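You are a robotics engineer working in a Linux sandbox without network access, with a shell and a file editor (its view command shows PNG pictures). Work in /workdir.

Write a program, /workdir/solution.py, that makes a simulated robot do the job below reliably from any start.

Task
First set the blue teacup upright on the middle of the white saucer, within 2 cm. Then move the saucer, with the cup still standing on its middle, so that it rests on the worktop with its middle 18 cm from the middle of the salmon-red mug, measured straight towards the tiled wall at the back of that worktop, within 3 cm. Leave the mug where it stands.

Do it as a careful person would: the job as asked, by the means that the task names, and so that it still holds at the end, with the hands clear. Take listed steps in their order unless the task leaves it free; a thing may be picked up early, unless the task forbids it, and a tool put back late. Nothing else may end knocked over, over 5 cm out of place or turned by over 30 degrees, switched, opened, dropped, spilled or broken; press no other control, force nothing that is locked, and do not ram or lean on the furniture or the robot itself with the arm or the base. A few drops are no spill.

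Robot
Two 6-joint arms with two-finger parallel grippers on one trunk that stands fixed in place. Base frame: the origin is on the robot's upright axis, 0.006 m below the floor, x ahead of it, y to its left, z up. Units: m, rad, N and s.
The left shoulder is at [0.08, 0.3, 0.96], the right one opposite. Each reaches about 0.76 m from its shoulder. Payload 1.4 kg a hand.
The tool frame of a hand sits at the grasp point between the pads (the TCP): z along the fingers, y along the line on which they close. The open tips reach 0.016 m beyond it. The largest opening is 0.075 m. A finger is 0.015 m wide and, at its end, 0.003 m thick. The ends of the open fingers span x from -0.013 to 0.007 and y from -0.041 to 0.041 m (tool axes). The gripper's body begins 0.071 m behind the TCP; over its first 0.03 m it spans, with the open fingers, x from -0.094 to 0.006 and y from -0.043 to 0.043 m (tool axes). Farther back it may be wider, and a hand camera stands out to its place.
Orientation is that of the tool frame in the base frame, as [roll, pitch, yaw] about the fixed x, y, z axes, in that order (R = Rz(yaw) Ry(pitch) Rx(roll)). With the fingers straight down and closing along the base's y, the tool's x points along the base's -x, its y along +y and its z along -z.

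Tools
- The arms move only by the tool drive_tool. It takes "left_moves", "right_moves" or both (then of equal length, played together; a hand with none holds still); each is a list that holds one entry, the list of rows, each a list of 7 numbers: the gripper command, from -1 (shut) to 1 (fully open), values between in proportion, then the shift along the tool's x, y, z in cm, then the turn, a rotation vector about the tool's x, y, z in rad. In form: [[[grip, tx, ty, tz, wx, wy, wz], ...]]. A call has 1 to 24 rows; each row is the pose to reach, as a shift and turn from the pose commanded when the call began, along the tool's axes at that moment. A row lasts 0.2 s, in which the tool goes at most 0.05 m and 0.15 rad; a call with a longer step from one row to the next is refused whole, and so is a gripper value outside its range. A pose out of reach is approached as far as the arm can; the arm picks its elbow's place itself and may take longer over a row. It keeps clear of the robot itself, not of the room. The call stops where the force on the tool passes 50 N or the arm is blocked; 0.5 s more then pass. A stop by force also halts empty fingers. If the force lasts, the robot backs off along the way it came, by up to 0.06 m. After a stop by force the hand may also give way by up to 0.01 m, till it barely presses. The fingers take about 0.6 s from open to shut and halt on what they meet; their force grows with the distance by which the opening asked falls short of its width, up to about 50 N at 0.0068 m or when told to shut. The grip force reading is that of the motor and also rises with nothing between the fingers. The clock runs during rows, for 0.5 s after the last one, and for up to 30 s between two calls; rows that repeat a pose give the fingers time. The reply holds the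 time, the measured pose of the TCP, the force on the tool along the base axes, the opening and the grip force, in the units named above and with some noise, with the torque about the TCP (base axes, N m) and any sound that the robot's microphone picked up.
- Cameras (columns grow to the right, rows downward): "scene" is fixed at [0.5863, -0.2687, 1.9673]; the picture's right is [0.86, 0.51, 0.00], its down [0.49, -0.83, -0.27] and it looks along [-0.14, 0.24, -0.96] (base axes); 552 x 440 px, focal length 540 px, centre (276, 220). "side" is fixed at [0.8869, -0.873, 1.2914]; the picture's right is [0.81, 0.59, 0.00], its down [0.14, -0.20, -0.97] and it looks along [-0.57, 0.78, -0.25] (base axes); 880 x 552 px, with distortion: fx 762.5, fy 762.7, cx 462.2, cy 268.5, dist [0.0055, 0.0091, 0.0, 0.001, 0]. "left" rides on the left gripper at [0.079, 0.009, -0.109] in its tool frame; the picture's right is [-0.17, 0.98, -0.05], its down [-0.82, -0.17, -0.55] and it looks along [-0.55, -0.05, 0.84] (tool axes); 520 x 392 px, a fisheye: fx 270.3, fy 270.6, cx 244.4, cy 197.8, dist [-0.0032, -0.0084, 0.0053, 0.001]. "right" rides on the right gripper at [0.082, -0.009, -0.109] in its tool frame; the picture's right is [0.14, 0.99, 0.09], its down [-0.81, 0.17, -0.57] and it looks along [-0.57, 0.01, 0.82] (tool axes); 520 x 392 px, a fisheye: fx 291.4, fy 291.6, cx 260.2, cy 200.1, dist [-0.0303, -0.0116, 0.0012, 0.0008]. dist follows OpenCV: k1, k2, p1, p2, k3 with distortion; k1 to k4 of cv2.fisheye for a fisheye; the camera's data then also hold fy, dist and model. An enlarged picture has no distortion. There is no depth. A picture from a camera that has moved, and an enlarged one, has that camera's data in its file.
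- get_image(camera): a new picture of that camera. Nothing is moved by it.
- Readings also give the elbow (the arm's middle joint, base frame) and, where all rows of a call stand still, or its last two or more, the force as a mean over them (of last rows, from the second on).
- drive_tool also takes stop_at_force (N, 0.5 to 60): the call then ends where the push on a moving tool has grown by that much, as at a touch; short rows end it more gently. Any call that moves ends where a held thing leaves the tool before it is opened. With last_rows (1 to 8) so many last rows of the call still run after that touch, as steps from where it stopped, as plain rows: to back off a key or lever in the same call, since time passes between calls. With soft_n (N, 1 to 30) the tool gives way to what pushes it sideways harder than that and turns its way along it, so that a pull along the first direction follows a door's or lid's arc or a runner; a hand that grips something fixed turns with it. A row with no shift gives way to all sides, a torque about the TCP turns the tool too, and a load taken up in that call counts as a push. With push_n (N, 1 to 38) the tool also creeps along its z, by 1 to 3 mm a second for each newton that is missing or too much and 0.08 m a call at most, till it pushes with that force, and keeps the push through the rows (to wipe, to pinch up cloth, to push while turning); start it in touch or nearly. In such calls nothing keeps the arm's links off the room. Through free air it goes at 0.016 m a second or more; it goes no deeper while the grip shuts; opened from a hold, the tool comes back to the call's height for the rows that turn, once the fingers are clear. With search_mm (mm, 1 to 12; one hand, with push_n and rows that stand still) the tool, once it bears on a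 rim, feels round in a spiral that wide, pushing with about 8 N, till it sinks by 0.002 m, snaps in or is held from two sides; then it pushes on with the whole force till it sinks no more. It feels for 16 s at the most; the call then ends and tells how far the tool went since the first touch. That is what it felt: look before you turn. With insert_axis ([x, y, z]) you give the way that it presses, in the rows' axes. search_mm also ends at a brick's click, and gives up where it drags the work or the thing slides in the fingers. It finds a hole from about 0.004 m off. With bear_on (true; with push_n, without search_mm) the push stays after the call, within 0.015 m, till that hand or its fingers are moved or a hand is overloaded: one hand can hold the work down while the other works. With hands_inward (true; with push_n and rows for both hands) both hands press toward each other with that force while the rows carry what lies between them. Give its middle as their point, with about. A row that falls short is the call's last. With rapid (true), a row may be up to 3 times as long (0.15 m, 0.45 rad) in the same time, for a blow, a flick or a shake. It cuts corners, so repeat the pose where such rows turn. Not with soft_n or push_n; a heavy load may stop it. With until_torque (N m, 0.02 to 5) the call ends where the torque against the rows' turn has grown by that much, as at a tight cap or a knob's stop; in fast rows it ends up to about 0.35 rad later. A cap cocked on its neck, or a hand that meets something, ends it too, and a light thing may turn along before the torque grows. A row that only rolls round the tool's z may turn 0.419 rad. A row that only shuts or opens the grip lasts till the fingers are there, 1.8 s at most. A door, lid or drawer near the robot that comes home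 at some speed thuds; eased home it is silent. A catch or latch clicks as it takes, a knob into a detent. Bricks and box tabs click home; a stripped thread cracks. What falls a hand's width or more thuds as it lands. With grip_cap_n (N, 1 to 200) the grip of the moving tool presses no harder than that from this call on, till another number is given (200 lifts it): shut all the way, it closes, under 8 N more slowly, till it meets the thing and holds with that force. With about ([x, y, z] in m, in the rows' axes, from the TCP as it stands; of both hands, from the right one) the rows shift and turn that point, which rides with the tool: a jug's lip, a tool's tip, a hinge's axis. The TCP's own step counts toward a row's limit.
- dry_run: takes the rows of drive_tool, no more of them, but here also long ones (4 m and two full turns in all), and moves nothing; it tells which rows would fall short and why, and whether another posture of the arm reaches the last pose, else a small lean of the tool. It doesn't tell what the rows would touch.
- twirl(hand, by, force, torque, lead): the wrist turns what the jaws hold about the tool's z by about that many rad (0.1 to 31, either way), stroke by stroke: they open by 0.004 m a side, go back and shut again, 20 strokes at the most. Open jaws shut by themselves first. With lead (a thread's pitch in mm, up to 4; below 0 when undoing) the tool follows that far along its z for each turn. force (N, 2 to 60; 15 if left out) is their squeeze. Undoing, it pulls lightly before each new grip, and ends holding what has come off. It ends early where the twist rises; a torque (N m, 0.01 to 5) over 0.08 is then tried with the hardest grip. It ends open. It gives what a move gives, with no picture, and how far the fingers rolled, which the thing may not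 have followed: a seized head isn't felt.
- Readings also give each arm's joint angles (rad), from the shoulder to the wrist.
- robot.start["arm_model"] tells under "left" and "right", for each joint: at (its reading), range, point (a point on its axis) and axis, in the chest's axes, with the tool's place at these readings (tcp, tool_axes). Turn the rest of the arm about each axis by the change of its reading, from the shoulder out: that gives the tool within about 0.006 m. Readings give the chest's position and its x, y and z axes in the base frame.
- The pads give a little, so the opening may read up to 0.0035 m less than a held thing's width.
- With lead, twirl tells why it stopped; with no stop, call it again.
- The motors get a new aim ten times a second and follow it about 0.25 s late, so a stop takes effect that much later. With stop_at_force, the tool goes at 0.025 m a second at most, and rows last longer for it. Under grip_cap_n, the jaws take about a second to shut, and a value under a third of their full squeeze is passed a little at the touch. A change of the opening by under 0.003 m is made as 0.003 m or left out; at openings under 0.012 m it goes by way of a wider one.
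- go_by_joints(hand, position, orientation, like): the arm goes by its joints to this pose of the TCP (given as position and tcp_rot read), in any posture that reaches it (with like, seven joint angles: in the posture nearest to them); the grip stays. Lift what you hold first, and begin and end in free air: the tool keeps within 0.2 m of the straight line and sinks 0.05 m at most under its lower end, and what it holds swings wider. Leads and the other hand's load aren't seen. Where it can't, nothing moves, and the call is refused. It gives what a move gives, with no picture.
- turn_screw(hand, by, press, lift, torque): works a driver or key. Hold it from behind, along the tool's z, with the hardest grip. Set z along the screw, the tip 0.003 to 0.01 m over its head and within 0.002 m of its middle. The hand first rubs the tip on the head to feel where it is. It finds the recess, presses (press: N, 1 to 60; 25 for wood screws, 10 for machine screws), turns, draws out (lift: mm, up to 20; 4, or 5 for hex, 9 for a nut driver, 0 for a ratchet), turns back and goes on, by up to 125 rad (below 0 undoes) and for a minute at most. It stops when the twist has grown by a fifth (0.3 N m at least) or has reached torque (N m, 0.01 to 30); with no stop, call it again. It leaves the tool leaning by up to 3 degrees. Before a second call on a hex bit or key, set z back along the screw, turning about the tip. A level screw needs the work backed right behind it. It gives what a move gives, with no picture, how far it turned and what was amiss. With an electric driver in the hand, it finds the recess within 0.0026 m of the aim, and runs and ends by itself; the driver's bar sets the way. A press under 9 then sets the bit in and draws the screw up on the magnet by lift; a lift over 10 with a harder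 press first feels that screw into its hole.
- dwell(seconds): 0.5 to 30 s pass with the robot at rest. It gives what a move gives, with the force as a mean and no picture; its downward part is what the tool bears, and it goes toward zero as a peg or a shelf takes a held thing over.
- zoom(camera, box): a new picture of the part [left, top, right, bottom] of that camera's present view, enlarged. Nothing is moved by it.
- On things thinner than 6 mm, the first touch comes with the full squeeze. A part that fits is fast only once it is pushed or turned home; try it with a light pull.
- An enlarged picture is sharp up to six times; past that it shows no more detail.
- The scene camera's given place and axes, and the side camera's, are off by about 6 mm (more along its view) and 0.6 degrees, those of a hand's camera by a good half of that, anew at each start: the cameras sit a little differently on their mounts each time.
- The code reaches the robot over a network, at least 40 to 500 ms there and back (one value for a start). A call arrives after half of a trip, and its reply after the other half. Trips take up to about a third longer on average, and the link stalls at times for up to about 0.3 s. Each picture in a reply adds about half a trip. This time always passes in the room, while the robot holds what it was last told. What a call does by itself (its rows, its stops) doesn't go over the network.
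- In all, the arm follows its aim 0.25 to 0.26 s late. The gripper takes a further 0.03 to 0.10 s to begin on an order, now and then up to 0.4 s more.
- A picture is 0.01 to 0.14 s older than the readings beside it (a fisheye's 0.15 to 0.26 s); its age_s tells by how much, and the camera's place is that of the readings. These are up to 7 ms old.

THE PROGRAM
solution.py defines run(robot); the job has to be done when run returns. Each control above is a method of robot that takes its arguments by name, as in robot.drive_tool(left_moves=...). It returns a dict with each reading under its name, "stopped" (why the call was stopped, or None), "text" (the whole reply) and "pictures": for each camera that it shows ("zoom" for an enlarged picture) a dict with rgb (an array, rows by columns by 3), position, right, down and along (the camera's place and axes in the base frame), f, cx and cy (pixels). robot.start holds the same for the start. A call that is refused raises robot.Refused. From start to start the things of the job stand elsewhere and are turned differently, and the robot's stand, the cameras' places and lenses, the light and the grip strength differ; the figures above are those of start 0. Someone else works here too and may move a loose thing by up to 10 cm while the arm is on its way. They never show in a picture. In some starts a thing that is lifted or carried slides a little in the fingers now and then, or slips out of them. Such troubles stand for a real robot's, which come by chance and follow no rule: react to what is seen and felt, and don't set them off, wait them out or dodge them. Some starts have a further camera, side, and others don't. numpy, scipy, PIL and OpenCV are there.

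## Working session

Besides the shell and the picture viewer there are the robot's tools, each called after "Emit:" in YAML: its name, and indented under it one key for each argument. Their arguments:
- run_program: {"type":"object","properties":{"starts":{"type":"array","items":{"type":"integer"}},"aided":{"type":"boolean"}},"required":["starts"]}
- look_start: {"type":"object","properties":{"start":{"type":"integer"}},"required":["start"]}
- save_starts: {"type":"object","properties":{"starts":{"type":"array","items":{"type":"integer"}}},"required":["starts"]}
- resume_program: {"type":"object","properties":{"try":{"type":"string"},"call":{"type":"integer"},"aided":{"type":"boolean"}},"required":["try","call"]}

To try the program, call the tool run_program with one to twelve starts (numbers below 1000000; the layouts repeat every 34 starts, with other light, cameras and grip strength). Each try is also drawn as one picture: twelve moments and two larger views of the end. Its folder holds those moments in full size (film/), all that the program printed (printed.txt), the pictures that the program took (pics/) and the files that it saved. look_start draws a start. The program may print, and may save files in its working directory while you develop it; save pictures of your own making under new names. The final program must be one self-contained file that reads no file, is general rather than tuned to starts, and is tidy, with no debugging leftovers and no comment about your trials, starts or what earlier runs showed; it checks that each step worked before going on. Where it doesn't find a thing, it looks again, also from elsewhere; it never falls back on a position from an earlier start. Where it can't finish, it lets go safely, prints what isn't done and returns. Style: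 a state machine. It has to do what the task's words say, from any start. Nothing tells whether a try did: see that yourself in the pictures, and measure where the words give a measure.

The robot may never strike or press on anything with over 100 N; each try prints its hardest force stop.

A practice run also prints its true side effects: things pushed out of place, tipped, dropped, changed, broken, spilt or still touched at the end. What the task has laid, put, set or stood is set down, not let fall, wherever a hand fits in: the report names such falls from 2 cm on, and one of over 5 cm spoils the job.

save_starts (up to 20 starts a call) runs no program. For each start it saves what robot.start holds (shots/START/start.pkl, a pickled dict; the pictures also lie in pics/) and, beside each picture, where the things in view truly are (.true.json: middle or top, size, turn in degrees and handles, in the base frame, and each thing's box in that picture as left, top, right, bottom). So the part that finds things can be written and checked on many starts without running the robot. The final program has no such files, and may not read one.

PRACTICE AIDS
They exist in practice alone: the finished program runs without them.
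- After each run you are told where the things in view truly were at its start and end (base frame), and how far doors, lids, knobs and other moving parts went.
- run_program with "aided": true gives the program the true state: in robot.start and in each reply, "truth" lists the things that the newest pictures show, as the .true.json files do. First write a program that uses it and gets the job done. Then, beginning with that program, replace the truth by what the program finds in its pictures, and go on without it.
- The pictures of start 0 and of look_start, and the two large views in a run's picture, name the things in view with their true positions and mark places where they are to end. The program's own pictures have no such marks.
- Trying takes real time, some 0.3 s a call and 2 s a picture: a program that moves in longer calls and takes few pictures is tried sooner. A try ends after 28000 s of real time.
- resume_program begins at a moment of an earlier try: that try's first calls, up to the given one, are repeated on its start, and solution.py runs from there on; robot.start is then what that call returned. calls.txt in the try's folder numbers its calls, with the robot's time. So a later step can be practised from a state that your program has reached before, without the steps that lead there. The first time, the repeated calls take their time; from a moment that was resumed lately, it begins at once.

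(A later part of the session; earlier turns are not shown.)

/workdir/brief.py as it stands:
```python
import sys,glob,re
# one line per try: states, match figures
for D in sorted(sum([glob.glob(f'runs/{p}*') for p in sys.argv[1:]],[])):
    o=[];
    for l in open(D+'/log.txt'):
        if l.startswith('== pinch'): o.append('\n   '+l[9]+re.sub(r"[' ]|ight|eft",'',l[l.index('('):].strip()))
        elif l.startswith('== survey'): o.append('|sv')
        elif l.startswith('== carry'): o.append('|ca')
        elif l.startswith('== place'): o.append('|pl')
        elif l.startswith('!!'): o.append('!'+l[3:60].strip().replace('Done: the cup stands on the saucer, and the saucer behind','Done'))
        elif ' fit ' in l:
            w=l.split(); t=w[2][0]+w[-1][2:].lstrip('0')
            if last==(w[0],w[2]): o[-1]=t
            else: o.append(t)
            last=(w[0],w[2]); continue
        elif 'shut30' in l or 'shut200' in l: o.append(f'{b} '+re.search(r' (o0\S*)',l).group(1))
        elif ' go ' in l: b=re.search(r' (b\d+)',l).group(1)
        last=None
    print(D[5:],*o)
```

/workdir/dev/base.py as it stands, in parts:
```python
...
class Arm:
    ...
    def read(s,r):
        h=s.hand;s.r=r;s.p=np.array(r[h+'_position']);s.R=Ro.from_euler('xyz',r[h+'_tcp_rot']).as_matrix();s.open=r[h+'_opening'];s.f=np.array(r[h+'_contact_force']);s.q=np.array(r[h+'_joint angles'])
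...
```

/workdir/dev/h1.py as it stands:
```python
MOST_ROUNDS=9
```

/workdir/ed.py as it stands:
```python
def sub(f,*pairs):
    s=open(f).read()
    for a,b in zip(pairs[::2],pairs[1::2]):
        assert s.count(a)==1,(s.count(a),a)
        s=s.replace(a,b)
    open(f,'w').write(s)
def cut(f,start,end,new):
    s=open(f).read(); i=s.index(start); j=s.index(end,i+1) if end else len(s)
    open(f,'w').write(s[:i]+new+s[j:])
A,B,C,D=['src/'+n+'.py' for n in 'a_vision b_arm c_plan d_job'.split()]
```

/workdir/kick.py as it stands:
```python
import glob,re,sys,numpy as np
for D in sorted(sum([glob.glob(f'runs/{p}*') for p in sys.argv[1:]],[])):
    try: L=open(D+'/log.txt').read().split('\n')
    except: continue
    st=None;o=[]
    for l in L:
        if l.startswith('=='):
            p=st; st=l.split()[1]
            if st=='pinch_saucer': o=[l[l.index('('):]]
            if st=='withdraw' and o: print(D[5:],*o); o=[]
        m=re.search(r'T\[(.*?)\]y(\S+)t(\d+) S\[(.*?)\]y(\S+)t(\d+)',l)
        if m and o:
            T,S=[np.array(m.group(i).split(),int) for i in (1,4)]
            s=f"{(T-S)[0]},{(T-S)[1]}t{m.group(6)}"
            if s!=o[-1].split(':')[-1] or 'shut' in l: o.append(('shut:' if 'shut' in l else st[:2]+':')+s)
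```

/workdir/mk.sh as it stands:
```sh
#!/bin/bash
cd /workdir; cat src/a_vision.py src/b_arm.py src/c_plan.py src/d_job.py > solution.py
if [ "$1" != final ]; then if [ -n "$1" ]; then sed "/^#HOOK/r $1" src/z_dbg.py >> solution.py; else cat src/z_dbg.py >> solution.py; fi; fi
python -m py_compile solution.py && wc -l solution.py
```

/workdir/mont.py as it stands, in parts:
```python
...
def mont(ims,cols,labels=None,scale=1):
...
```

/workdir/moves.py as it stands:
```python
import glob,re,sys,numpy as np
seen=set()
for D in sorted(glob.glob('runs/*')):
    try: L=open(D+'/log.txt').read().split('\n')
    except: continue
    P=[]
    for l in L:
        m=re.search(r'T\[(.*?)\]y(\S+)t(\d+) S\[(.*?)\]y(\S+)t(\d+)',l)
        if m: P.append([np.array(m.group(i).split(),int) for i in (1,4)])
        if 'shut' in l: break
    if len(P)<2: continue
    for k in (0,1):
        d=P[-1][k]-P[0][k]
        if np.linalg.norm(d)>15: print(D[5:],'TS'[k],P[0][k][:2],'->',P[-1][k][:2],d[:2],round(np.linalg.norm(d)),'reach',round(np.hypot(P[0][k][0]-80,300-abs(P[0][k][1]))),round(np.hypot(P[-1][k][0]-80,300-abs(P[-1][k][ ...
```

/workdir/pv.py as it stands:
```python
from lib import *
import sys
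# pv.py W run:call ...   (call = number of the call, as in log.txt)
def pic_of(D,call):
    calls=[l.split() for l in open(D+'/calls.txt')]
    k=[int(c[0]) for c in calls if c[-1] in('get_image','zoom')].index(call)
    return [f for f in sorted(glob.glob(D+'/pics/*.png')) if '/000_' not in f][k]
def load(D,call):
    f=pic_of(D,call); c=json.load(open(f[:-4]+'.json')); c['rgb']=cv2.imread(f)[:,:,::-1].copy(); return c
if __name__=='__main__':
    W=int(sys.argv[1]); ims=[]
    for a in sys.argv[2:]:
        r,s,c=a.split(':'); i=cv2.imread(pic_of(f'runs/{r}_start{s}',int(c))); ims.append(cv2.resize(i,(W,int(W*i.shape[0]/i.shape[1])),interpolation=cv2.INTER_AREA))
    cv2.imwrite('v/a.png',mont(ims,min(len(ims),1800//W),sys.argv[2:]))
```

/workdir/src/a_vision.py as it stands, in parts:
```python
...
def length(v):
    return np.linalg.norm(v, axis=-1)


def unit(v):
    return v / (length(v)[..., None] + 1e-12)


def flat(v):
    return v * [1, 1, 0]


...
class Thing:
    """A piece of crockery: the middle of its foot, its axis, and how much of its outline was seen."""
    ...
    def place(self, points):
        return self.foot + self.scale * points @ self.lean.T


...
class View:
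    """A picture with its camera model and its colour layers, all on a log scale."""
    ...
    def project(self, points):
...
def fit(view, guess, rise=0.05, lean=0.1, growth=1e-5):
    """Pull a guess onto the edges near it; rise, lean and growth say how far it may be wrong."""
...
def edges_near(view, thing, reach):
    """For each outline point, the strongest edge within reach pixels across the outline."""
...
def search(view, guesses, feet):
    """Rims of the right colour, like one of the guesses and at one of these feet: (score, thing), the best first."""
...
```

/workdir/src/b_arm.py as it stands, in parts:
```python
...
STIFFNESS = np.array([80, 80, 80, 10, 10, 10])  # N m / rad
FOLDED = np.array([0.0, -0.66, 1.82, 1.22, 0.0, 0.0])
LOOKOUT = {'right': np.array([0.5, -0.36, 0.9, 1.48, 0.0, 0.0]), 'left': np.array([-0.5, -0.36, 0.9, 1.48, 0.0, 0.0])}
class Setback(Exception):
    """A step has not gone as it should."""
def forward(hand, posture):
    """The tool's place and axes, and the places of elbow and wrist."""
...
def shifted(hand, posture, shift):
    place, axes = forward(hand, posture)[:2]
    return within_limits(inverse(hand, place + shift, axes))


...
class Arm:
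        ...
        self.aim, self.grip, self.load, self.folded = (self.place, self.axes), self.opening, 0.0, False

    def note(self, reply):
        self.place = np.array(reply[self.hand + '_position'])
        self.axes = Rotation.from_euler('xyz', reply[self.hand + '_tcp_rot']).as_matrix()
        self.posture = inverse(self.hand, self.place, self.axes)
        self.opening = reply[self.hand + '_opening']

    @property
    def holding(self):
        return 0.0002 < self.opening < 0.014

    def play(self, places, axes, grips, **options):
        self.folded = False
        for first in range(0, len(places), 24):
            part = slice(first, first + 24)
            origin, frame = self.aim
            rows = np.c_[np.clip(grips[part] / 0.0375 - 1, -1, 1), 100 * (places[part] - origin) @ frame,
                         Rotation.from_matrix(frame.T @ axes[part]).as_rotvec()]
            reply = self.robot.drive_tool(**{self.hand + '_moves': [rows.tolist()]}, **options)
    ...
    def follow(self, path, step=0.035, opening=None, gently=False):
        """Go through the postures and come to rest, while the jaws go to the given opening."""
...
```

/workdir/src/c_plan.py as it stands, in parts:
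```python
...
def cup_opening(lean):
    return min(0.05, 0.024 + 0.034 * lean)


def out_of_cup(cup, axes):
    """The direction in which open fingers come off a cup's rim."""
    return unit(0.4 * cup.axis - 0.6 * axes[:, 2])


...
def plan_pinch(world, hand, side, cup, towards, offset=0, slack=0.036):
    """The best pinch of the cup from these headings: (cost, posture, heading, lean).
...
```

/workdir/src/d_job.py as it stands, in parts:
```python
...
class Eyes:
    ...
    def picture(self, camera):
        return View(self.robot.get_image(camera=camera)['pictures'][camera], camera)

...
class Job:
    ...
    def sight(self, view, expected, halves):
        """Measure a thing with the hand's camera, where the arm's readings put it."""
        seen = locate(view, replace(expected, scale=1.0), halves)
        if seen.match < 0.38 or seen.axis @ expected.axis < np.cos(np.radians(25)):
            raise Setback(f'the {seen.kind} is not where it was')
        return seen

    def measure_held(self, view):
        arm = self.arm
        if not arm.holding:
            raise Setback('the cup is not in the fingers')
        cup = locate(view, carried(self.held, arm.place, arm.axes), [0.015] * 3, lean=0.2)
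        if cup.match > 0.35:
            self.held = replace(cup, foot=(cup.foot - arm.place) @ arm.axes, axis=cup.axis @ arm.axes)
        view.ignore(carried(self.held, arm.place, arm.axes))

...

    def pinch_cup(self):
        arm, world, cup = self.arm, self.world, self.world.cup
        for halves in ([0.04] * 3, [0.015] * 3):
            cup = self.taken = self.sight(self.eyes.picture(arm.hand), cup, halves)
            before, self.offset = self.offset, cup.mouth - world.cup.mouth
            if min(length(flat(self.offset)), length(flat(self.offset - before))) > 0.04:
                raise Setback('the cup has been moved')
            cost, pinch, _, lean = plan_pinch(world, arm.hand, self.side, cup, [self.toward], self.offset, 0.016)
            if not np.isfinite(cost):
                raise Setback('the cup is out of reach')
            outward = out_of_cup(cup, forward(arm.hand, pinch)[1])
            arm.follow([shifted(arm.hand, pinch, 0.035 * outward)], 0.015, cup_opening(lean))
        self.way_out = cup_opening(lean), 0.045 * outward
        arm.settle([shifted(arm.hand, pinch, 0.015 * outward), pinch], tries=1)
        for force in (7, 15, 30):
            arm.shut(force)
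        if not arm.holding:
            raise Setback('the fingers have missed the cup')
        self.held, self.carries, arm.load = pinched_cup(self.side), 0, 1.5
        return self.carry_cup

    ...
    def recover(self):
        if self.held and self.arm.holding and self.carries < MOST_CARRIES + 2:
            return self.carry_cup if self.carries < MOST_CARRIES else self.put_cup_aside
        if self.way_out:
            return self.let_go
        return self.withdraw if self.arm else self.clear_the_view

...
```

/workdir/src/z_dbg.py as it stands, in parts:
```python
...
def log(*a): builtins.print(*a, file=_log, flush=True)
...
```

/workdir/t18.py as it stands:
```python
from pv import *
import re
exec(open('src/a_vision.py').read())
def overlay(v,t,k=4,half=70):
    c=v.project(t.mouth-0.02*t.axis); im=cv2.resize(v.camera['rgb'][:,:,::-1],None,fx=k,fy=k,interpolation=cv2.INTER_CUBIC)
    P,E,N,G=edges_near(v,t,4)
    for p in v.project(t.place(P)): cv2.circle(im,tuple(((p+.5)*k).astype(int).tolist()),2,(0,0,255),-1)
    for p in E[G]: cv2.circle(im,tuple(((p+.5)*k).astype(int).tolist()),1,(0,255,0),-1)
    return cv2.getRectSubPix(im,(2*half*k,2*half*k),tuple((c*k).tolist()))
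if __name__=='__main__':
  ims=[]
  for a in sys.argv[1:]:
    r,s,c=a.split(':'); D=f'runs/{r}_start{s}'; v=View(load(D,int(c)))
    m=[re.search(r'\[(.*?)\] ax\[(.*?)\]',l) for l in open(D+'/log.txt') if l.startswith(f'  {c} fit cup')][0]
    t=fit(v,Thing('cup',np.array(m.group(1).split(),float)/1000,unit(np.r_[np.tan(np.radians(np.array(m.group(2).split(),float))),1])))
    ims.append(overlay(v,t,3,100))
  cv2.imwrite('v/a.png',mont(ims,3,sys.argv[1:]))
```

View /workdir/v/a.png

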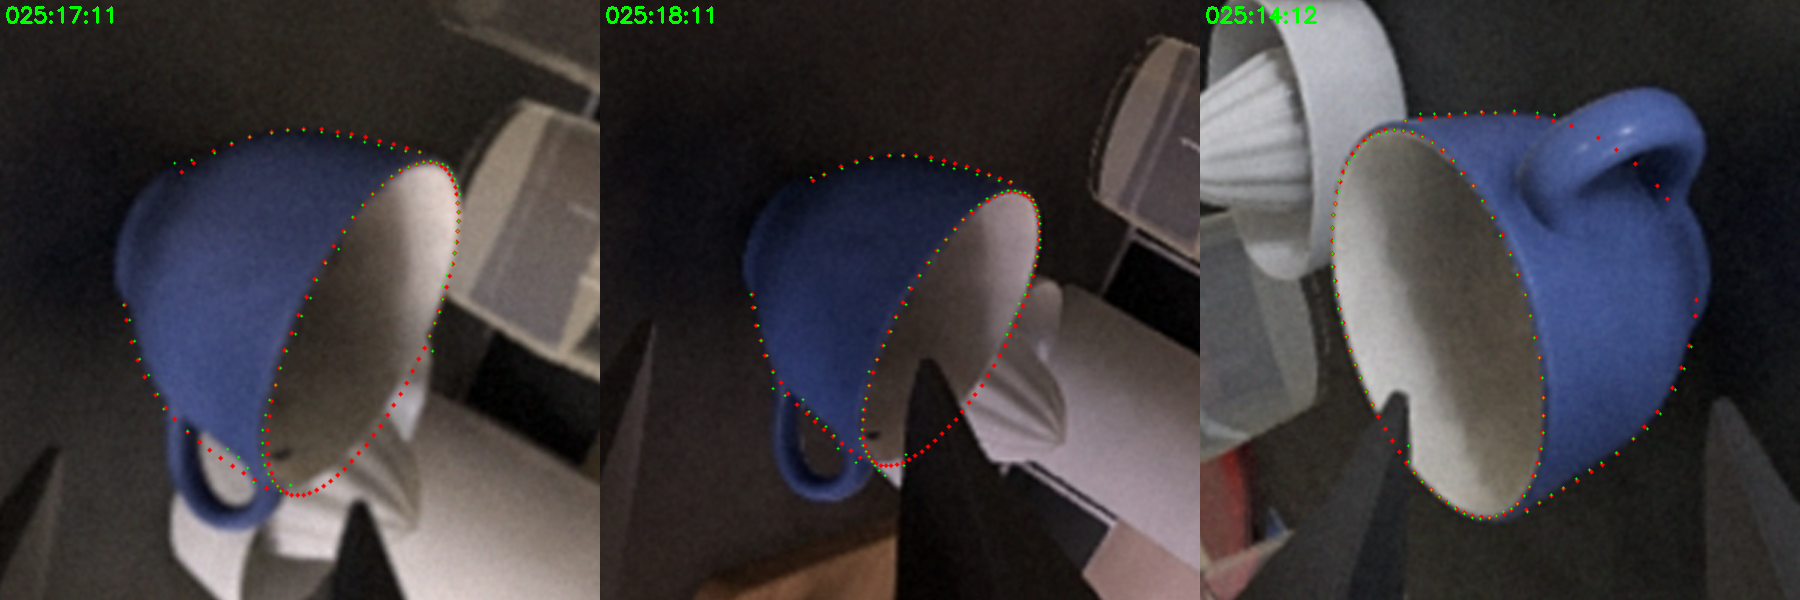

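```bash
cd /workdir && python - <<'E'
from ed import *
cut(D,"    def pinch_cup(self):","        self.way_out = cup_opening(lean)",'''    def pinch_cup(self):
        """Come closer till two looks agree on the cup's place, then pinch its rim."""
        arm, world, cup = self.arm, self.world, self.world.cup
        for look in range(4):
            cup = self.taken = self.sight(self.eyes.picture(arm.hand), cup, [0.015 if look else 0.04] * 3)
            before, self.offset = self.offset, cup.mouth - world.cup.mouth
            steady = length(flat(self.offset - before)) < 0.01
            if length(flat(self.offset)) > 0.04 and not steady:
                raise Setback('the cup has been moved')
            cost, pinch, _, lean = plan_pinch(world, arm.hand, self.side, cup, [self.toward], self.offset, 0.016)
            if not np.isfinite(cost):
                raise Setback('the cup is out of reach')
            outward = out_of_cup(cup, forward(arm.hand, pinch)[1])
            arm.follow([shifted(arm.hand, pinch, 0.035 * outward)], 0.015, cup_opening(lean))
            if look and steady:
                break
''')
sub(B,"""    @property
    def holding(self):
        return 0.0002 < self.opening < 0.014
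""","""    def holds(self, kind):
        return THINNEST[kind] < self.opening < 0.014
""","FOLDED = np","THINNEST = {'cup': 0.0012, 'saucer': 0.0002}  # the least that the opening reads with a rim in the jaws\nFOLDED = np")
sub(D,"""if not arm.holding:
            raise Setback('the cup is""","""if not arm.holds('cup'):
            raise Setback('the cup is""","""if not arm.holding:
            raise Setback('the fingers have missed the cup""","""if not arm.holds('cup'):
            raise Setback('the fingers have missed the cup""","self.arm.holding","self.arm.holds('cup')")
s=open(D).read().replace("arm.holding","arm.holds('saucer')"); open(D,'w').write(s)
E
./mk.sh dev/h1.py
```

```text
1220 solution.py
```

Emit:
run_program:
  starts: [14,17,19,21,22,24,25,27]
  aided: true

```text
start 14: the program ran to its end; ended at 136 s after 74 calls; force stops 0; side effects: none; picture: runs/028_start14/film.png
truly, at the start (base frame, m): teacup middle [0.741, -0.053, 0.948], turned -100.0 degrees; saucer middle [0.494, -0.103, 0.927], turned 53.0 degrees; deep worktop top [0.895, -0.044, 0.917], turned -85.0 degrees; top drawer unit drawer middle [0.604, -0.4, 0.786], slid to 0.0 (shut 0.0, open 0.475); mug middle [0.441, 0.18, 0.965], turned 95.0 degrees; trivet middle [0.69, -0.36, 0.926], turned -32.0 degrees; second drawer unit drawer middle [0.604, -0.4, 0.642], slid to 0.0 (shut 0.0, open 0.475)
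truly, at the end (base frame, m): teacup middle [0.636, 0.171, 0.954], turned -27.0 degrees; saucer middle [0.625, 0.176, 0.927], turned 82.0 degrees; deep worktop top [0.895, -0.044, 0.917], turned -85.0 degrees; mug middle [0.441, 0.18, 0.965], turned 95.0 degrees
truly, parts that move: top drawer unit drawer slides from 0 (shut) to 475 (open) mm: 0 at the start, 0 to 0 on the way, 0 at the end; second drawer unit drawer slides from 0 (shut) to 475 (open) mm: 0 at the start, 0 to 0 on the way, 0 at the end; right crockery cupboard door turns from 0 (shut) to 108 (open) degrees: 0 at the start, 0 to 0 on the way, 0 at the end

start 17: the program ran to its end; ended at 96 s after 60 calls; force stops 0; side effects: none; picture: runs/028_start17/film.png
truly, at the start (base frame, m): teacup middle [0.705, -0.069, 0.942], turned -90.0 degrees; saucer middle [0.504, -0.153, 0.921], turned -168.0 degrees; deep worktop top [0.852, -0.104, 0.911], turned -90.0 degrees; tumbler middle [0.386, -0.387, 0.957], turned 58.0 degrees; mug middle [0.406, 0.171, 0.957], turned 90.0 degrees; box grater middle [0.492, 0.414, 1.029], turned 178.0 degrees; top drawer unit drawer middle [0.532, -0.434, 0.78], slid to 0.0 (shut 0.0, open 0.475); juice glass middle [0.603, -0.657, 0.952], turned -149.0 degrees; teaspoon middle [0.646, -0.512, 0.918], turned -47.0 degrees; trivet middle [0.641, -0.305, 0.92], turned -58.0 degrees
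truly, at the end (base frame, m): teacup middle [0.596, 0.158, 0.948], turned 17.0 degrees; saucer middle [0.586, 0.152, 0.921], turned -129.0 degrees; deep worktop top [0.852, -0.104, 0.911], turned -90.0 degrees; tumbler middle [0.386, -0.387, 0.957], turned 58.0 degrees; mug middle [0.406, 0.171, 0.957], turned 90.0 degrees; box grater middle [0.492, 0.414, 1.029], turned 178.0 degrees; top drawer unit drawer middle [0.532, -0.434, 0.78], slid to 0.0 (shut 0.0, open 0.475); trivet middle [0.641, -0.305, 0.92], turned -58.0 degrees
truly, parts that move: top drawer unit drawer slides from 0 (shut) to 475 (open) mm: 0 at the start, 0 to 0 on the way, 0 at the end; second drawer unit drawer slides from 0 (shut) to 475 (open) mm: 0 at the start, 0 to 0 on the way, 0 at the end; right crockery cupboard door turns from 0 (shut) to 108 (open) degrees: 0 at the start, 0 to 0 on the way, 0 at the end

start 19: the program ran to its end; ended at 188 s after 110 calls; force stops 0; side effects: none; picture: runs/028_start19/film.png
truly, at the start (base frame, m): teacup middle [0.755, -0.135, 0.947], turned -91.0 degrees; saucer middle [0.522, -0.036, 0.926], turned -74.0 degrees; deep worktop top [0.914, -0.064, 0.916], turned -87.0 degrees; mug middle [0.469, 0.153, 0.963], turned 93.0 degrees; spice jar middle [0.519, -0.238, 0.966], turned 111.0 degrees; lid middle [0.519, -0.238, 1.011], turned 111.0 degrees; potato masher middle [0.532, 0.321, 1.033], turned 179.0 degrees; top drawer unit drawer middle [0.611, -0.41, 0.785], slid to 0.0 (shut 0.0, open 0.475); left crockery cupboard door middle [0.377, 0.377, 0.517], turned to 0.0 degrees (shut 0.0, open 108.0); second drawer unit drawer middle [0.611, -0.41, 0.642], slid to 0.0 (shut 0.0, open 0.475); trivet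 middle [0.729, -0.312, 0.925], turned -67.0 degrees; right crockery cupboard door middle [0.392, 0.048, 0.517], turned to 0.0 degrees (shut 0.0, open 108.0); teaspoon middle [0.682, -0.501, 0.923], turned 1.0 degrees
truly, at the end (base frame, m): teacup middle [0.654, 0.15, 0.954], turned 8.0 degrees; saucer middle [0.646, 0.151, 0.926], turned -20.0 degrees; deep worktop top [0.914, -0.064, 0.916], turned -87.0 degrees; lid middle [0.519, -0.238, 1.011], turned 111.0 degrees; mug middle [0.469, 0.153, 0.963], turned 93.0 degrees; spice jar middle [0.519, -0.238, 0.966], turned 111.0 degrees; potato masher middle [0.532, 0.321, 1.033], turned 179.0 degrees
truly, parts that move: top drawer unit drawer slides from 0 (shut) to 475 (open) mm: 0 at the start, 0 to 0 on the way, 0 at the end; left crockery cupboard door turns from 0 (shut) to 108 (open) degrees: 0 at the start, 0 to 0 on the way, 0 at the end; second drawer unit drawer slides from 0 (shut) to 475 (open) mm: 0 at the start, 0 to 0 on the way, 0 at the end; right crockery cupboard door turns from 0 (shut) to 108 (open) degrees: 0 at the start, 0 to 0 on the way, 0 at the end

start 21: the program ran to its end; ended at 232 s after 133 calls; force stops 0; side effects: none; picture: runs/028_start21/film.png
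truly, at the start (base frame, m): teacup middle [0.671, -0.026, 0.934], turned -102.0 degrees; saucer middle [0.515, -0.142, 0.913], turned 89.0 degrees; deep worktop top [0.874, -0.013, 0.903], turned -84.0 degrees; kitchen roll middle [0.442, 0.409, 1.021], turned 173.0 degrees; bag of flour middle [0.502, -0.457, 0.997], turned 164.0 degrees; top drawer unit drawer middle [0.591, -0.376, 0.772], slid to 0.0 (shut 0.0, open 0.475); mug middle [0.437, 0.203, 0.952], turned 96.0 degrees; second drawer unit drawer middle [0.591, -0.376, 0.628], slid to 0.0 (shut 0.0, open 0.475); trivet middle [0.691, -0.234, 0.912], turned -74.0 degrees; teaspoon middle [0.698, -0.433, 0.91], turned 17.0 degrees; condiment bottle middle [0.551, 0.048, 1.02], turned 19.0 degrees
truly, at the end (base frame, m): teacup middle [0.708, 0.026, 0.94], turned -58.0 degrees; saucer middle [0.7, 0.036, 0.913], turned 134.0 degrees; deep worktop top [0.874, -0.013, 0.903], turned -84.0 degrees; kitchen roll middle [0.44, 0.409, 1.021], turned 171.0 degrees; mug middle [0.437, 0.203, 0.952], turned 96.0 degrees; bag of flour middle [0.502, -0.457, 0.997], turned 164.0 degrees; condiment bottle middle [0.551, 0.048, 1.02], turned 19.0 degrees; lid middle [0.551, 0.048, 1.131], turned 19.0 degrees
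truly, parts that move: top drawer unit drawer slides from 0 (shut) to 475 (open) mm: 0 at the start, 0 to 0 on the way, 0 at the end; second drawer unit drawer slides from 0 (shut) to 475 (open) mm: 0 at the start, 0 to 0 on the way, 0 at the end

start 22: the program ran to its end; ended at 92 s after 60 calls; force stops 0; side effects: none; picture: runs/028_start22/film.png
truly, at the start (base frame, m): teacup middle [0.698, -0.133, 0.937], turned -86.0 degrees; saucer middle [0.477, -0.154, 0.916], turned 158.0 degrees; deep worktop top [0.866, -0.157, 0.906], turned -94.0 degrees; squash bottle middle [0.438, -0.361, 1.02], turned -38.0 degrees; squash bottle cap middle [0.438, -0.361, 1.129], turned -38.0 degrees; mug middle [0.432, 0.057, 0.951], turned 86.0 degrees; top drawer unit drawer middle [0.526, -0.466, 0.775], slid to 0.0 (shut 0.0, open 0.475); trivet middle [0.633, -0.376, 0.915], turned -76.0 degrees
truly, at the end (base frame, m): teacup middle [0.62, 0.016, 0.943], turned -63.0 degrees; saucer middle [0.613, 0.026, 0.916], turned -174.0 degrees; deep worktop top [0.866, -0.157, 0.906], turned -94.0 degrees; squash bottle middle [0.438, -0.361, 1.02], turned -38.0 degrees; squash bottle cap middle [0.438, -0.361, 1.129], turned -38.0 degrees; mug middle [0.432, 0.057, 0.951], turned 86.0 degrees; trivet middle [0.633, -0.376, 0.915], turned -76.0 degrees; top drawer unit drawer middle [0.526, -0.466, 0.775], slid to 0.0 (shut 0.0, open 0.475)
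truly, parts that move: top drawer unit drawer slides from 0 (shut) to 475 (open) mm: 0 at the start, 0 to 0 on the way, 0 at the end; second drawer unit drawer slides from 0 (shut) to 475 (open) mm: 0 at the start, 0 to 0 on the way, 0 at the end

start 24: the program ran to its end; ended at 118 s after 62 calls; force stops 0; side effects: none; picture: runs/028_start24/film.png
truly, at the start (base frame, m): teacup middle [0.656, -0.071, 0.948], turned -104.0 degrees; saucer middle [0.51, -0.073, 0.927], turned -86.0 degrees; deep worktop top [0.876, -0.077, 0.917], turned -93.0 degrees; mug middle [0.496, 0.193, 0.964], turned 87.0 degrees; top drawer unit drawer middle [0.539, -0.39, 0.786], slid to 0.0 (shut 0.0, open 0.475); juice glass middle [0.624, -0.581, 0.959], turned -41.0 degrees; teaspoon middle [0.64, -0.469, 0.924], turned -48.0 degrees
truly, at the end (base frame, m): teacup middle [0.691, 0.16, 0.955], turned -16.0 degrees; saucer middle [0.672, 0.169, 0.927], turned -53.0 degrees; deep worktop top [0.876, -0.077, 0.917], turned -93.0 degrees; mug middle [0.496, 0.193, 0.964], turned 87.0 degrees; top drawer unit drawer middle [0.539, -0.39, 0.786], slid to 0.0 (shut 0.0, open 0.475)
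truly, parts that move: top drawer unit drawer slides from 0 (shut) to 475 (open) mm: 0 at the start, 0 to 0 on the way, 0 at the end; second drawer unit drawer slides from 0 (shut) to 475 (open) mm: 0 at the start, 0 to 0 on the way, 0 at the end; right crockery cupboard door turns from 0 (shut) to 108 (open) degrees: 0 at the start, 0 to 0 on the way, 0 at the end

start 25: the program ran to its end; ended at 199 s after 109 calls; force stops 0; side effects: none; picture: runs/028_start25/film.png
truly, at the start (base frame, m): teacup middle [0.666, -0.081, 0.945], turned -93.0 degrees; saucer middle [0.525, -0.107, 0.924], turned 6.0 degrees; deep worktop top [0.852, -0.051, 0.914], turned -87.0 degrees; coffee jar lid middle [0.455, 0.369, 1.022], turned -27.0 degrees; coffee jar middle [0.455, 0.369, 0.973], turned -27.0 degrees; mug middle [0.43, 0.175, 0.959], turned 93.0 degrees; top drawer unit drawer middle [0.555, -0.402, 0.783], slid to 0.0 (shut 0.0, open 0.475); teaspoon middle [0.65, -0.487, 0.921], turned -43.0 degrees
truly, at the end (base frame, m): teacup middle [0.629, 0.171, 0.951], turned -19.0 degrees; saucer middle [0.609, 0.168, 0.924], turned 44.0 degrees; deep worktop top [0.852, -0.051, 0.914], turned -87.0 degrees; coffee jar lid middle [0.455, 0.369, 1.022], turned -27.0 degrees; coffee jar middle [0.455, 0.369, 0.973], turned -27.0 degrees; mug middle [0.43, 0.175, 0.959], turned 93.0 degrees; top drawer unit drawer middle [0.555, -0.402, 0.783], slid to 0.0 (shut 0.0, open 0.475)
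truly, parts that move: top drawer unit drawer slides from 0 (shut) to 475 (open) mm: 0 at the start, 0 to 0 on the way, 0 at the end; second drawer unit drawer slides from 0 (shut) to 475 (open) mm: 0 at the start, 0 to 0 on the way, 0 at the end

start 27: the program ran to its end; ended at 110 s after 65 calls; force stops 0; side effects: none; picture: runs/028_start27/film.png
truly, at the start (base frame, m): teacup middle [0.669, -0.04, 0.946], turned -102.0 degrees; saucer middle [0.483, -0.086, 0.925], turned 98.0 degrees; deep worktop top [0.836, -0.039, 0.915], turned -90.0 degrees; mug middle [0.441, 0.24, 0.961], turned 90.0 degrees; tumbler middle [0.497, 0.435, 0.961], turned -61.0 degrees; top drawer unit drawer middle [0.518, -0.372, 0.784], slid to 0.0 (shut 0.0, open 0.475); juice glass middle [0.642, -0.613, 0.956], turned -120.0 degrees; teaspoon middle [0.651, -0.465, 0.922], turned -14.0 degrees
truly, at the end (base frame, m): teacup middle [0.631, 0.209, 0.952], turned -42.0 degrees; saucer middle [0.619, 0.214, 0.925], turned 127.0 degrees; deep worktop top [0.836, -0.039, 0.915], turned -90.0 degrees; mug middle [0.441, 0.24, 0.961], turned 90.0 degrees; tumbler middle [0.497, 0.435, 0.961], turned -61.0 degrees; top drawer unit drawer middle [0.518, -0.372, 0.784], slid to 0.0 (shut 0.0, open 0.475); trivet middle [0.647, -0.273, 0.924], turned -142.0 degrees
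truly, parts that move: top drawer unit drawer slides from 0 (shut) to 475 (open) mm: 0 at the start, 0 to 0 on the way, 0 at the end; second drawer unit drawer slides from 0 (shut) to 475 (open) mm: 0 at the start, 0 to 0 on the way, 0 at the end; right crockery cupboard door turns from 0 (shut) to 108 (open) degrees: 0 at the start, 0 to 0 on the way, 0 at the end
```

```bash
cd /workdir && ls runs | tail -12 | tr '\n' ' '; python brief.py 028 | sed -E 's/ [scm]\.(00|[5-9][0-9])//g'; python kick.py 028_start19 028_start21 028_start24 028_start25
```

```text
025_start17 025_start18 025_start19 025_start20 028_start14 028_start17 028_start19 028_start21 028_start22 028_start24 028_start25 028_start27 028_start14 |sv c.19 
   c(r,1,30) !pinch_cup: the cup has been moved |sv c.12 
   c(r,-1,20) b52 o0.004 |ca |pl |sv 
   s(r,1,30) b71 o0.0023 s.43 |sv !Done !END cup [-1  1] t0 saucer [ 3 -1] t=134.5
028_start17 |sv c.13 
   c(r,-1,10) b39 o0.0034 |ca |pl |sv 
   s(r,1,20) b70 o0.0007 s.46 |sv !Done !END cup [-2  2] t0 saucer [ 0 -1] t=95.0
028_start19 |sv c.14 
   c(r,-1,-15) b56 o0.0045 |ca |pl |sv 
   s(r,-1,10) b70 o0.0013 s.44 !pinch_saucer: the cup has shifted on the saucer |sv 
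   c(l,-1,-45) b14 o0.0051 |ca |pl |sv 
   s(r,-1,10) b69 o0.0011 s.44 |sv !Done !END cup [-5 -3] t0 saucer [-4  8] t=186.1
028_start21 |sv c.15 
   c(r,-1,35) b45 o0.0044 |ca |pl |sv 
   s(l,-1,-10) b70 o0.0016 |sv 
   s(l,1,-70) s.38 !pinch_saucer: the saucer is not where it was |sv 
   s(l,1,-70) c.46 s.36 !pinch_saucer: the saucer is not where it was |sv 
   s(l,1,-70) s.47 s.32 !pinch_saucer: the saucer is not where it was |sv 
   s(l,1,-70) s.39 b69 o0.0021 s.26 s.42 !slide_saucer: the cup has shifted on the saucer |sv 
   s(r,-1,40) c.35 !pinch_saucer: the cup is not where it was |sv 
   s(r,-1,40) c.43 s.32 !pinch_saucer: the saucer is not where it was |sv !Not done: the saucer is not in its place behind the mug. !END cup [1 1] t0 saucer [  82 -166] t=230.3
028_start22 |sv c.16 
   c(r,-1,10) b32 o0.0045 |ca |pl |sv 
   s(r,1,20) b68 o0.0013 s.46 |sv !Done !END cup [1 2] t0 saucer [3 0] t=91.1
028_start24 |sv c.17 
   c(r,-1,15) b32 o0.0034 |ca |pl |sv 
   s(r,1,30) s.47 b71 o0.0034 s.49 |sv !Done !END cup [ 7 -5] t0 saucer [-3  4] t=115.6
028_start25 |sv c.17 
   c(r,-1,10) b32 o0.0059 |ca c.47 |pl |sv 
   s(r,1,40) b70 o0.0041 s.42 !pinch_saucer: the cup has shifted on the saucer |sv 
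   c(r,-1,40) b12 o0.0059 |ca |pl |sv 
   s(r,1,30) s.49 b69 o0.0019 s.46 |sv !Done !END cup [8 7] t0 saucer [-2  1] t=197.2
028_start27 |sv c.12 
   c(r,-1,15) b40 o0.0048 |ca |pl |sv 
   s(r,1,30) s.49 b73 o0.0012 s.49 |sv !Done !END cup [2 4] t0 saucer [-2 -8] t=108.3
028_start19 ('right', -1, 10) pi:2,6t0 shut:-1,22t4 pi:0,21t1 le:0,20t0
028_start19 ('right', -1, 10) pi:-6,2t0 shut:-6,2t1 sl:-5,-3t2 sl:-5,-4t1 le:-5,-3t0
028_start21 ('left', -1, -10) pi:-1,1t0 shut:-2,1t1 sl:-1,1t0 sl:0,1t1 sl:-2,0t0
028_start21 ('left', 1, -70) pi:-2,0t0
028_start21 ('left', 1, -70) pi:-2,0t0
028_start21 ('left', 1, -70) pi:-2,0t0
028_start21 ('left', 1, -70) pi:-2,0t0 pi:-2,1t0 shut:-5,7t2 pi:1,25t9 sl:-4,25t9 le:1,1t0
028_start21 ('right', -1, 40)
028_start21 ('right', -1, 40)
028_start24 ('right', 1, 30) pi:2,5t0 pi:2,5t3 shut:-4,0t4 pi:-4,0t3 sl:-2,-2t2 sl:-2,-2t1 sl:8,-6t1 sl:7,-7t1 le:7,-5t0
028_start25 ('right', 1, 40) pi:4,3t0 pi:5,4t0 pi:5,5t0 pi:15,13t4 shut:12,13t1 pi:12,14t3 le:15,14t1 le:16,13t0
028_start25 ('right', 1, 30) pi:8,4t0 shut:8,4t1 pi:8,4t0 sl:9,1t0 sl:10,2t0 sl:10,3t0 sl:8,7t0
```

```bash
cd /workdir && python moves.py | tail -4; for s in 24 25 19; do echo "--$s"; awk '/== pinch_saucer/{n++} n==1' runs/028_start$s/log.txt | head -12 | cut -c1-135; done; echo --21; awk '/== pinch_saucer/{n++} n==2||n==5||n==6' runs/028_start21/log.txt | awk '/^==/{p=($2~/_saucer/&&$2!~/reach/)} p' | cut -c1-135
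```

```text
025_start17 T [782   4] -> [784  15] [ 2 11] 19 reach 762 760
025_start18 T [745 -11] -> [768  -6] [23  5] 29 reach 725 748
025_start19 T [ 755 -122] -> [834 -96] [79 26] 83 reach 698 781
028_start14 T [743 -40] -> [723  21] [-20  61] 65 reach 712 701
--24
== pinch_saucer call 36 t=68.3 ('right', 1, 30)
  37 fit cup [510 -76 928] ax[ 0. -1.] s1.000 m0.73
  38 fit saucer [510 -77 921] ax[-0. -1.] s1.000 m0.62
  39 go [ 427 -132  941] err[1 0 0] b68 e2.46 L0.0 o0.0271 T[512 -68 955]y-79t0 S[510 -73 927]y-86t0
  40 fit saucer [524 -64 913] ax[-3. -0.] s1.000 m0.47
  41 go [ 468 -103  940] err[ 2  1 10] b72 e2.30 L0.0 o0.027 T[512 -68 955]y-79t0 S[510 -73 927]y-86t0
  42 go [ 468 -103  940] err[2 0 9] b71 e2.30 L-0.9 o0.0268 T[512 -68 955]y-79t0 S[510 -73 927]y-86t0
  43 go [ 467 -104  937] err[2 0 7] b71 e2.30 L-0.9 o0.0079 T[514 -67 956]y-79t3 S[512 -72 929]y-86t3
  44 shut200 [ 467 -104  937] o0.0034 T[508 -71 962]y-45t4 S[512 -71 935]y-86t4
  45 fit saucer [518 -66 923] ax[-4. -4.] s1.000 m0.49
  46 go [ 467 -103  936] err[2 0 5] b70 e2.29 L-0.9 o0.0033 T[509 -71 960]y-45t3 S[513 -71 933]y-86t3
  47 fit saucer [517 -82 933] ax[-0.  0.] s1.000 m0.92
--25
== pinch_saucer call 36 t=67.2 ('right', 1, 40)
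  37 fit cup [ 531 -109  919] ax[0. 1.] s1.000 m0.78
  38 fit saucer [ 528 -110  914] ax[-0.  1.] s1.000 m0.68
  39 go [ 455 -177  934] err[ 0  0 -1] b66 e2.41 L0.0 o0.0266 T[ 529 -104  951]y-59t0 S[ 525 -107  924]y6t0
  40 fit saucer [545 -93 903] ax[-3.  2.] s1.000 m0.50
  41 go [ 497 -142  935] err[ 3 -1 12] b71 e2.27 L0.0 o0.0266 T[ 533 -101  951]y-59t0 S[ 528 -105  924]y6t0
  42 go [ 497 -142  934] err[ 4 -1 12] b71 e2.27 L-1.1 o0.0263 T[ 534 -100  951]y-59t0 S[ 529 -105  924]y6t0
  43 go [ 497 -143  931] err[ 3 -2  9] b70 e2.27 L-1.1 o0.0074 T[546 -91 952]y-45t4 S[ 531 -104  926]y6t4
  44 shut200 [ 497 -144  930] o0.0041 T[544 -90 957]y-42t1 S[ 532 -103  930]y6t1
  45 fit saucer [534 -99 919] ax[-0. -1.] s1.000 m0.42
  46 go [ 496 -144  934] err[ 2 -3 12] b72 e2.29 L-1.1 o0.0037 T[543 -90 964]y-42t3 S[ 531 -104  936]y6t3
  47 fit saucer [525 -97 918] ax[-0. -0.] s1.000 m0.50
--19
== pinch_saucer call 39 t=71.2 ('right', -1, 10)
  40 fit cup [517 -19 947] ax[-3. -2.] s1.000 m0.62
  41 fit saucer [513 -22 941] ax[-3. -3.] s1.000 m0.65
  42 go [413 -36 956] err[ 1 -1 -2] b70 e2.31 L0.0 o0.0274 T[524 -30 954]y-52t0 S[522 -36 926]y-74t0
  43 fit saucer [510 -24 940] ax[-3. -3.] s1.000 m0.58
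  44 go [438 -32 958] err[-1 -1  1] b71 e2.23 L0.0 o0.0274 T[524 -30 954]y-52t0 S[522 -36 926]y-74t0
  45 go [438 -31 956] err[-1  0 -1] b70 e2.23 L0.0 o0.007 T[524 -30 954]y-52t0 S[522 -36 926]y-74t0
  46 shut200 [438 -31 957] o0.0013 T[522 -13 955]y-42t4 S[523 -35 928]y-73t4
  47 fit saucer [528 -23 938] ax[-4. -1.] s1.000 m0.44
  48 go [439 -31 957] err[0 0 0] b70 e2.23 L0.0 o0.0013 T[523 -14 954]y-43t1 S[523 -35 927]y-73t1
  49 fit saucer [537 -35 916] ax[0. 0.] s1.000 m0.82
  49 fit cup [538 -14 923] ax[-0. -0.] s1.013 m0.90
--21
== pinch_saucer call 60 t=103.9 ('left', 1, -70)
  61 fit cup [679  11 913] ax[-3. -1.] s1.000 m0.51
  62 fit saucer [682  12 909] ax[-4. -1.] s1.000 m0.54
  63 go [641 104 928] err[ 0  0 -1] b68 e0.50 L0.0 o0.0268 T[672  11 940]y-83t0 S[674  11 913]y120t0
  64 fit saucer [679   6 911] ax[-5. -1.] s1.000 m0.38
!! pinch_saucer: the saucer is not where it was
== pinch_saucer call 97 t=169.4 ('left', 1, -70)
  98 fit cup [678   6 918] ax[-6.  3.] s1.000 m0.51
  99 fit saucer [683   6 908] ax[-5. -0.] s1.000 m0.57
  100 go [643  99 929] err[1 0 1] b69 e0.49 L0.0 o0.0268 T[672  11 940]y-83t0 S[674  11 913]y120t0
  101 fit saucer [684   2 911] ax[-5.  0.] s1.000 m0.39
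  102 go [654  68 932] err[0 1 3] b69 e0.31 L0.0 o0.0268 T[672  11 940]y-83t0 S[674  11 913]y120t0
  103 go [654  67 926] err[ 0  1 -3] b69 e0.35 L0.0 o0.0078 T[672  11 940]y-83t0 S[674  10 913]y120t0
  104 shut200 [653  67 928] o0.0021 T[668  18 942]y-82t2 S[673  11 914]y120t2
  105 fit saucer [704  -3 911] ax[-7. -7.] s1.000 m0.26
  106 go [655  68 932] err[1 2 2] b75 e0.44 L0.0 o0.0021 T[677  35 952]y-81t9 S[676  10 926]y121t9
  107 fit saucer [666  28 905] ax[ 0. -0.] s1.000 m0.42
== slide_saucer call 107 t=181.9 
  108 go [662  92 935] err[ 0 -9  6] b76 e0.92 L0.0 o0.0021 T[696  61 953]y-67t9 S[700  36 927]y134t9
  109 fit saucer [691  54 905] ax[0. 0.] s1.000 m0.53
  109 fit cup [685  82 911] ax[-0.  0.] s1.008 m0.62
!! slide_saucer: the cup has shifted on the saucer
== pinch_saucer call 118 t=207.8 ('right', -1, 40)
  119 fit cup [724  16 899] ax[4. 4.] s1.000 m0.35
!! pinch_saucer: the cup is not where it was
```

```bash
cd /workdir && cat > t19.py <<'E'
from t18 import *
def logged(D,c,kind,before=False):
    ms=[(int(l.split()[0]),re.search(r'\[(.*?)\] ax\[(.*?)\]',l)) for l in open(D+'/log.txt') if f' fit {kind}' in l]
    m=[m for n,m in ms if n==c][0]
    return Thing(kind,np.array(m.group(1).split(),float)/1000,unit(np.r_[np.tan(np.radians(np.array(m.group(2).split(),float))),1]))
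if __name__=='__main__':
  ims=[]
  for a in sys.argv[1:]:
    r,s,c=a.split(':'); D=f'runs/{r}_start{s}'; v=View(load(D,int(c)))
    t=fit(v,logged(D,int(c),'saucer')); k=2
    im=cv2.resize(v.camera['rgb'][:,:,::-1],None,fx=k,fy=k,interpolation=cv2.INTER_CUBIC)
    P,E,N,G=edges_near(v,t,4)
    for p in v.project(t.place(P)): cv2.circle(im,tuple(((p+.5)*k).astype(int).tolist()),2,(0,0,255),-1)
    ims.append(cv2.getRectSubPix(im,(440,520),tuple((v.project(t.mouth)*k).tolist())))
  cv2.imwrite('v/a.png',mont(ims,4,sys.argv[1:]))
E
python t19.py 028:24:38 028:24:40 028:25:40 028:21:64 028:19:43 028:19:47 028:21:105 028:21:62
```

```text
(no output)
```

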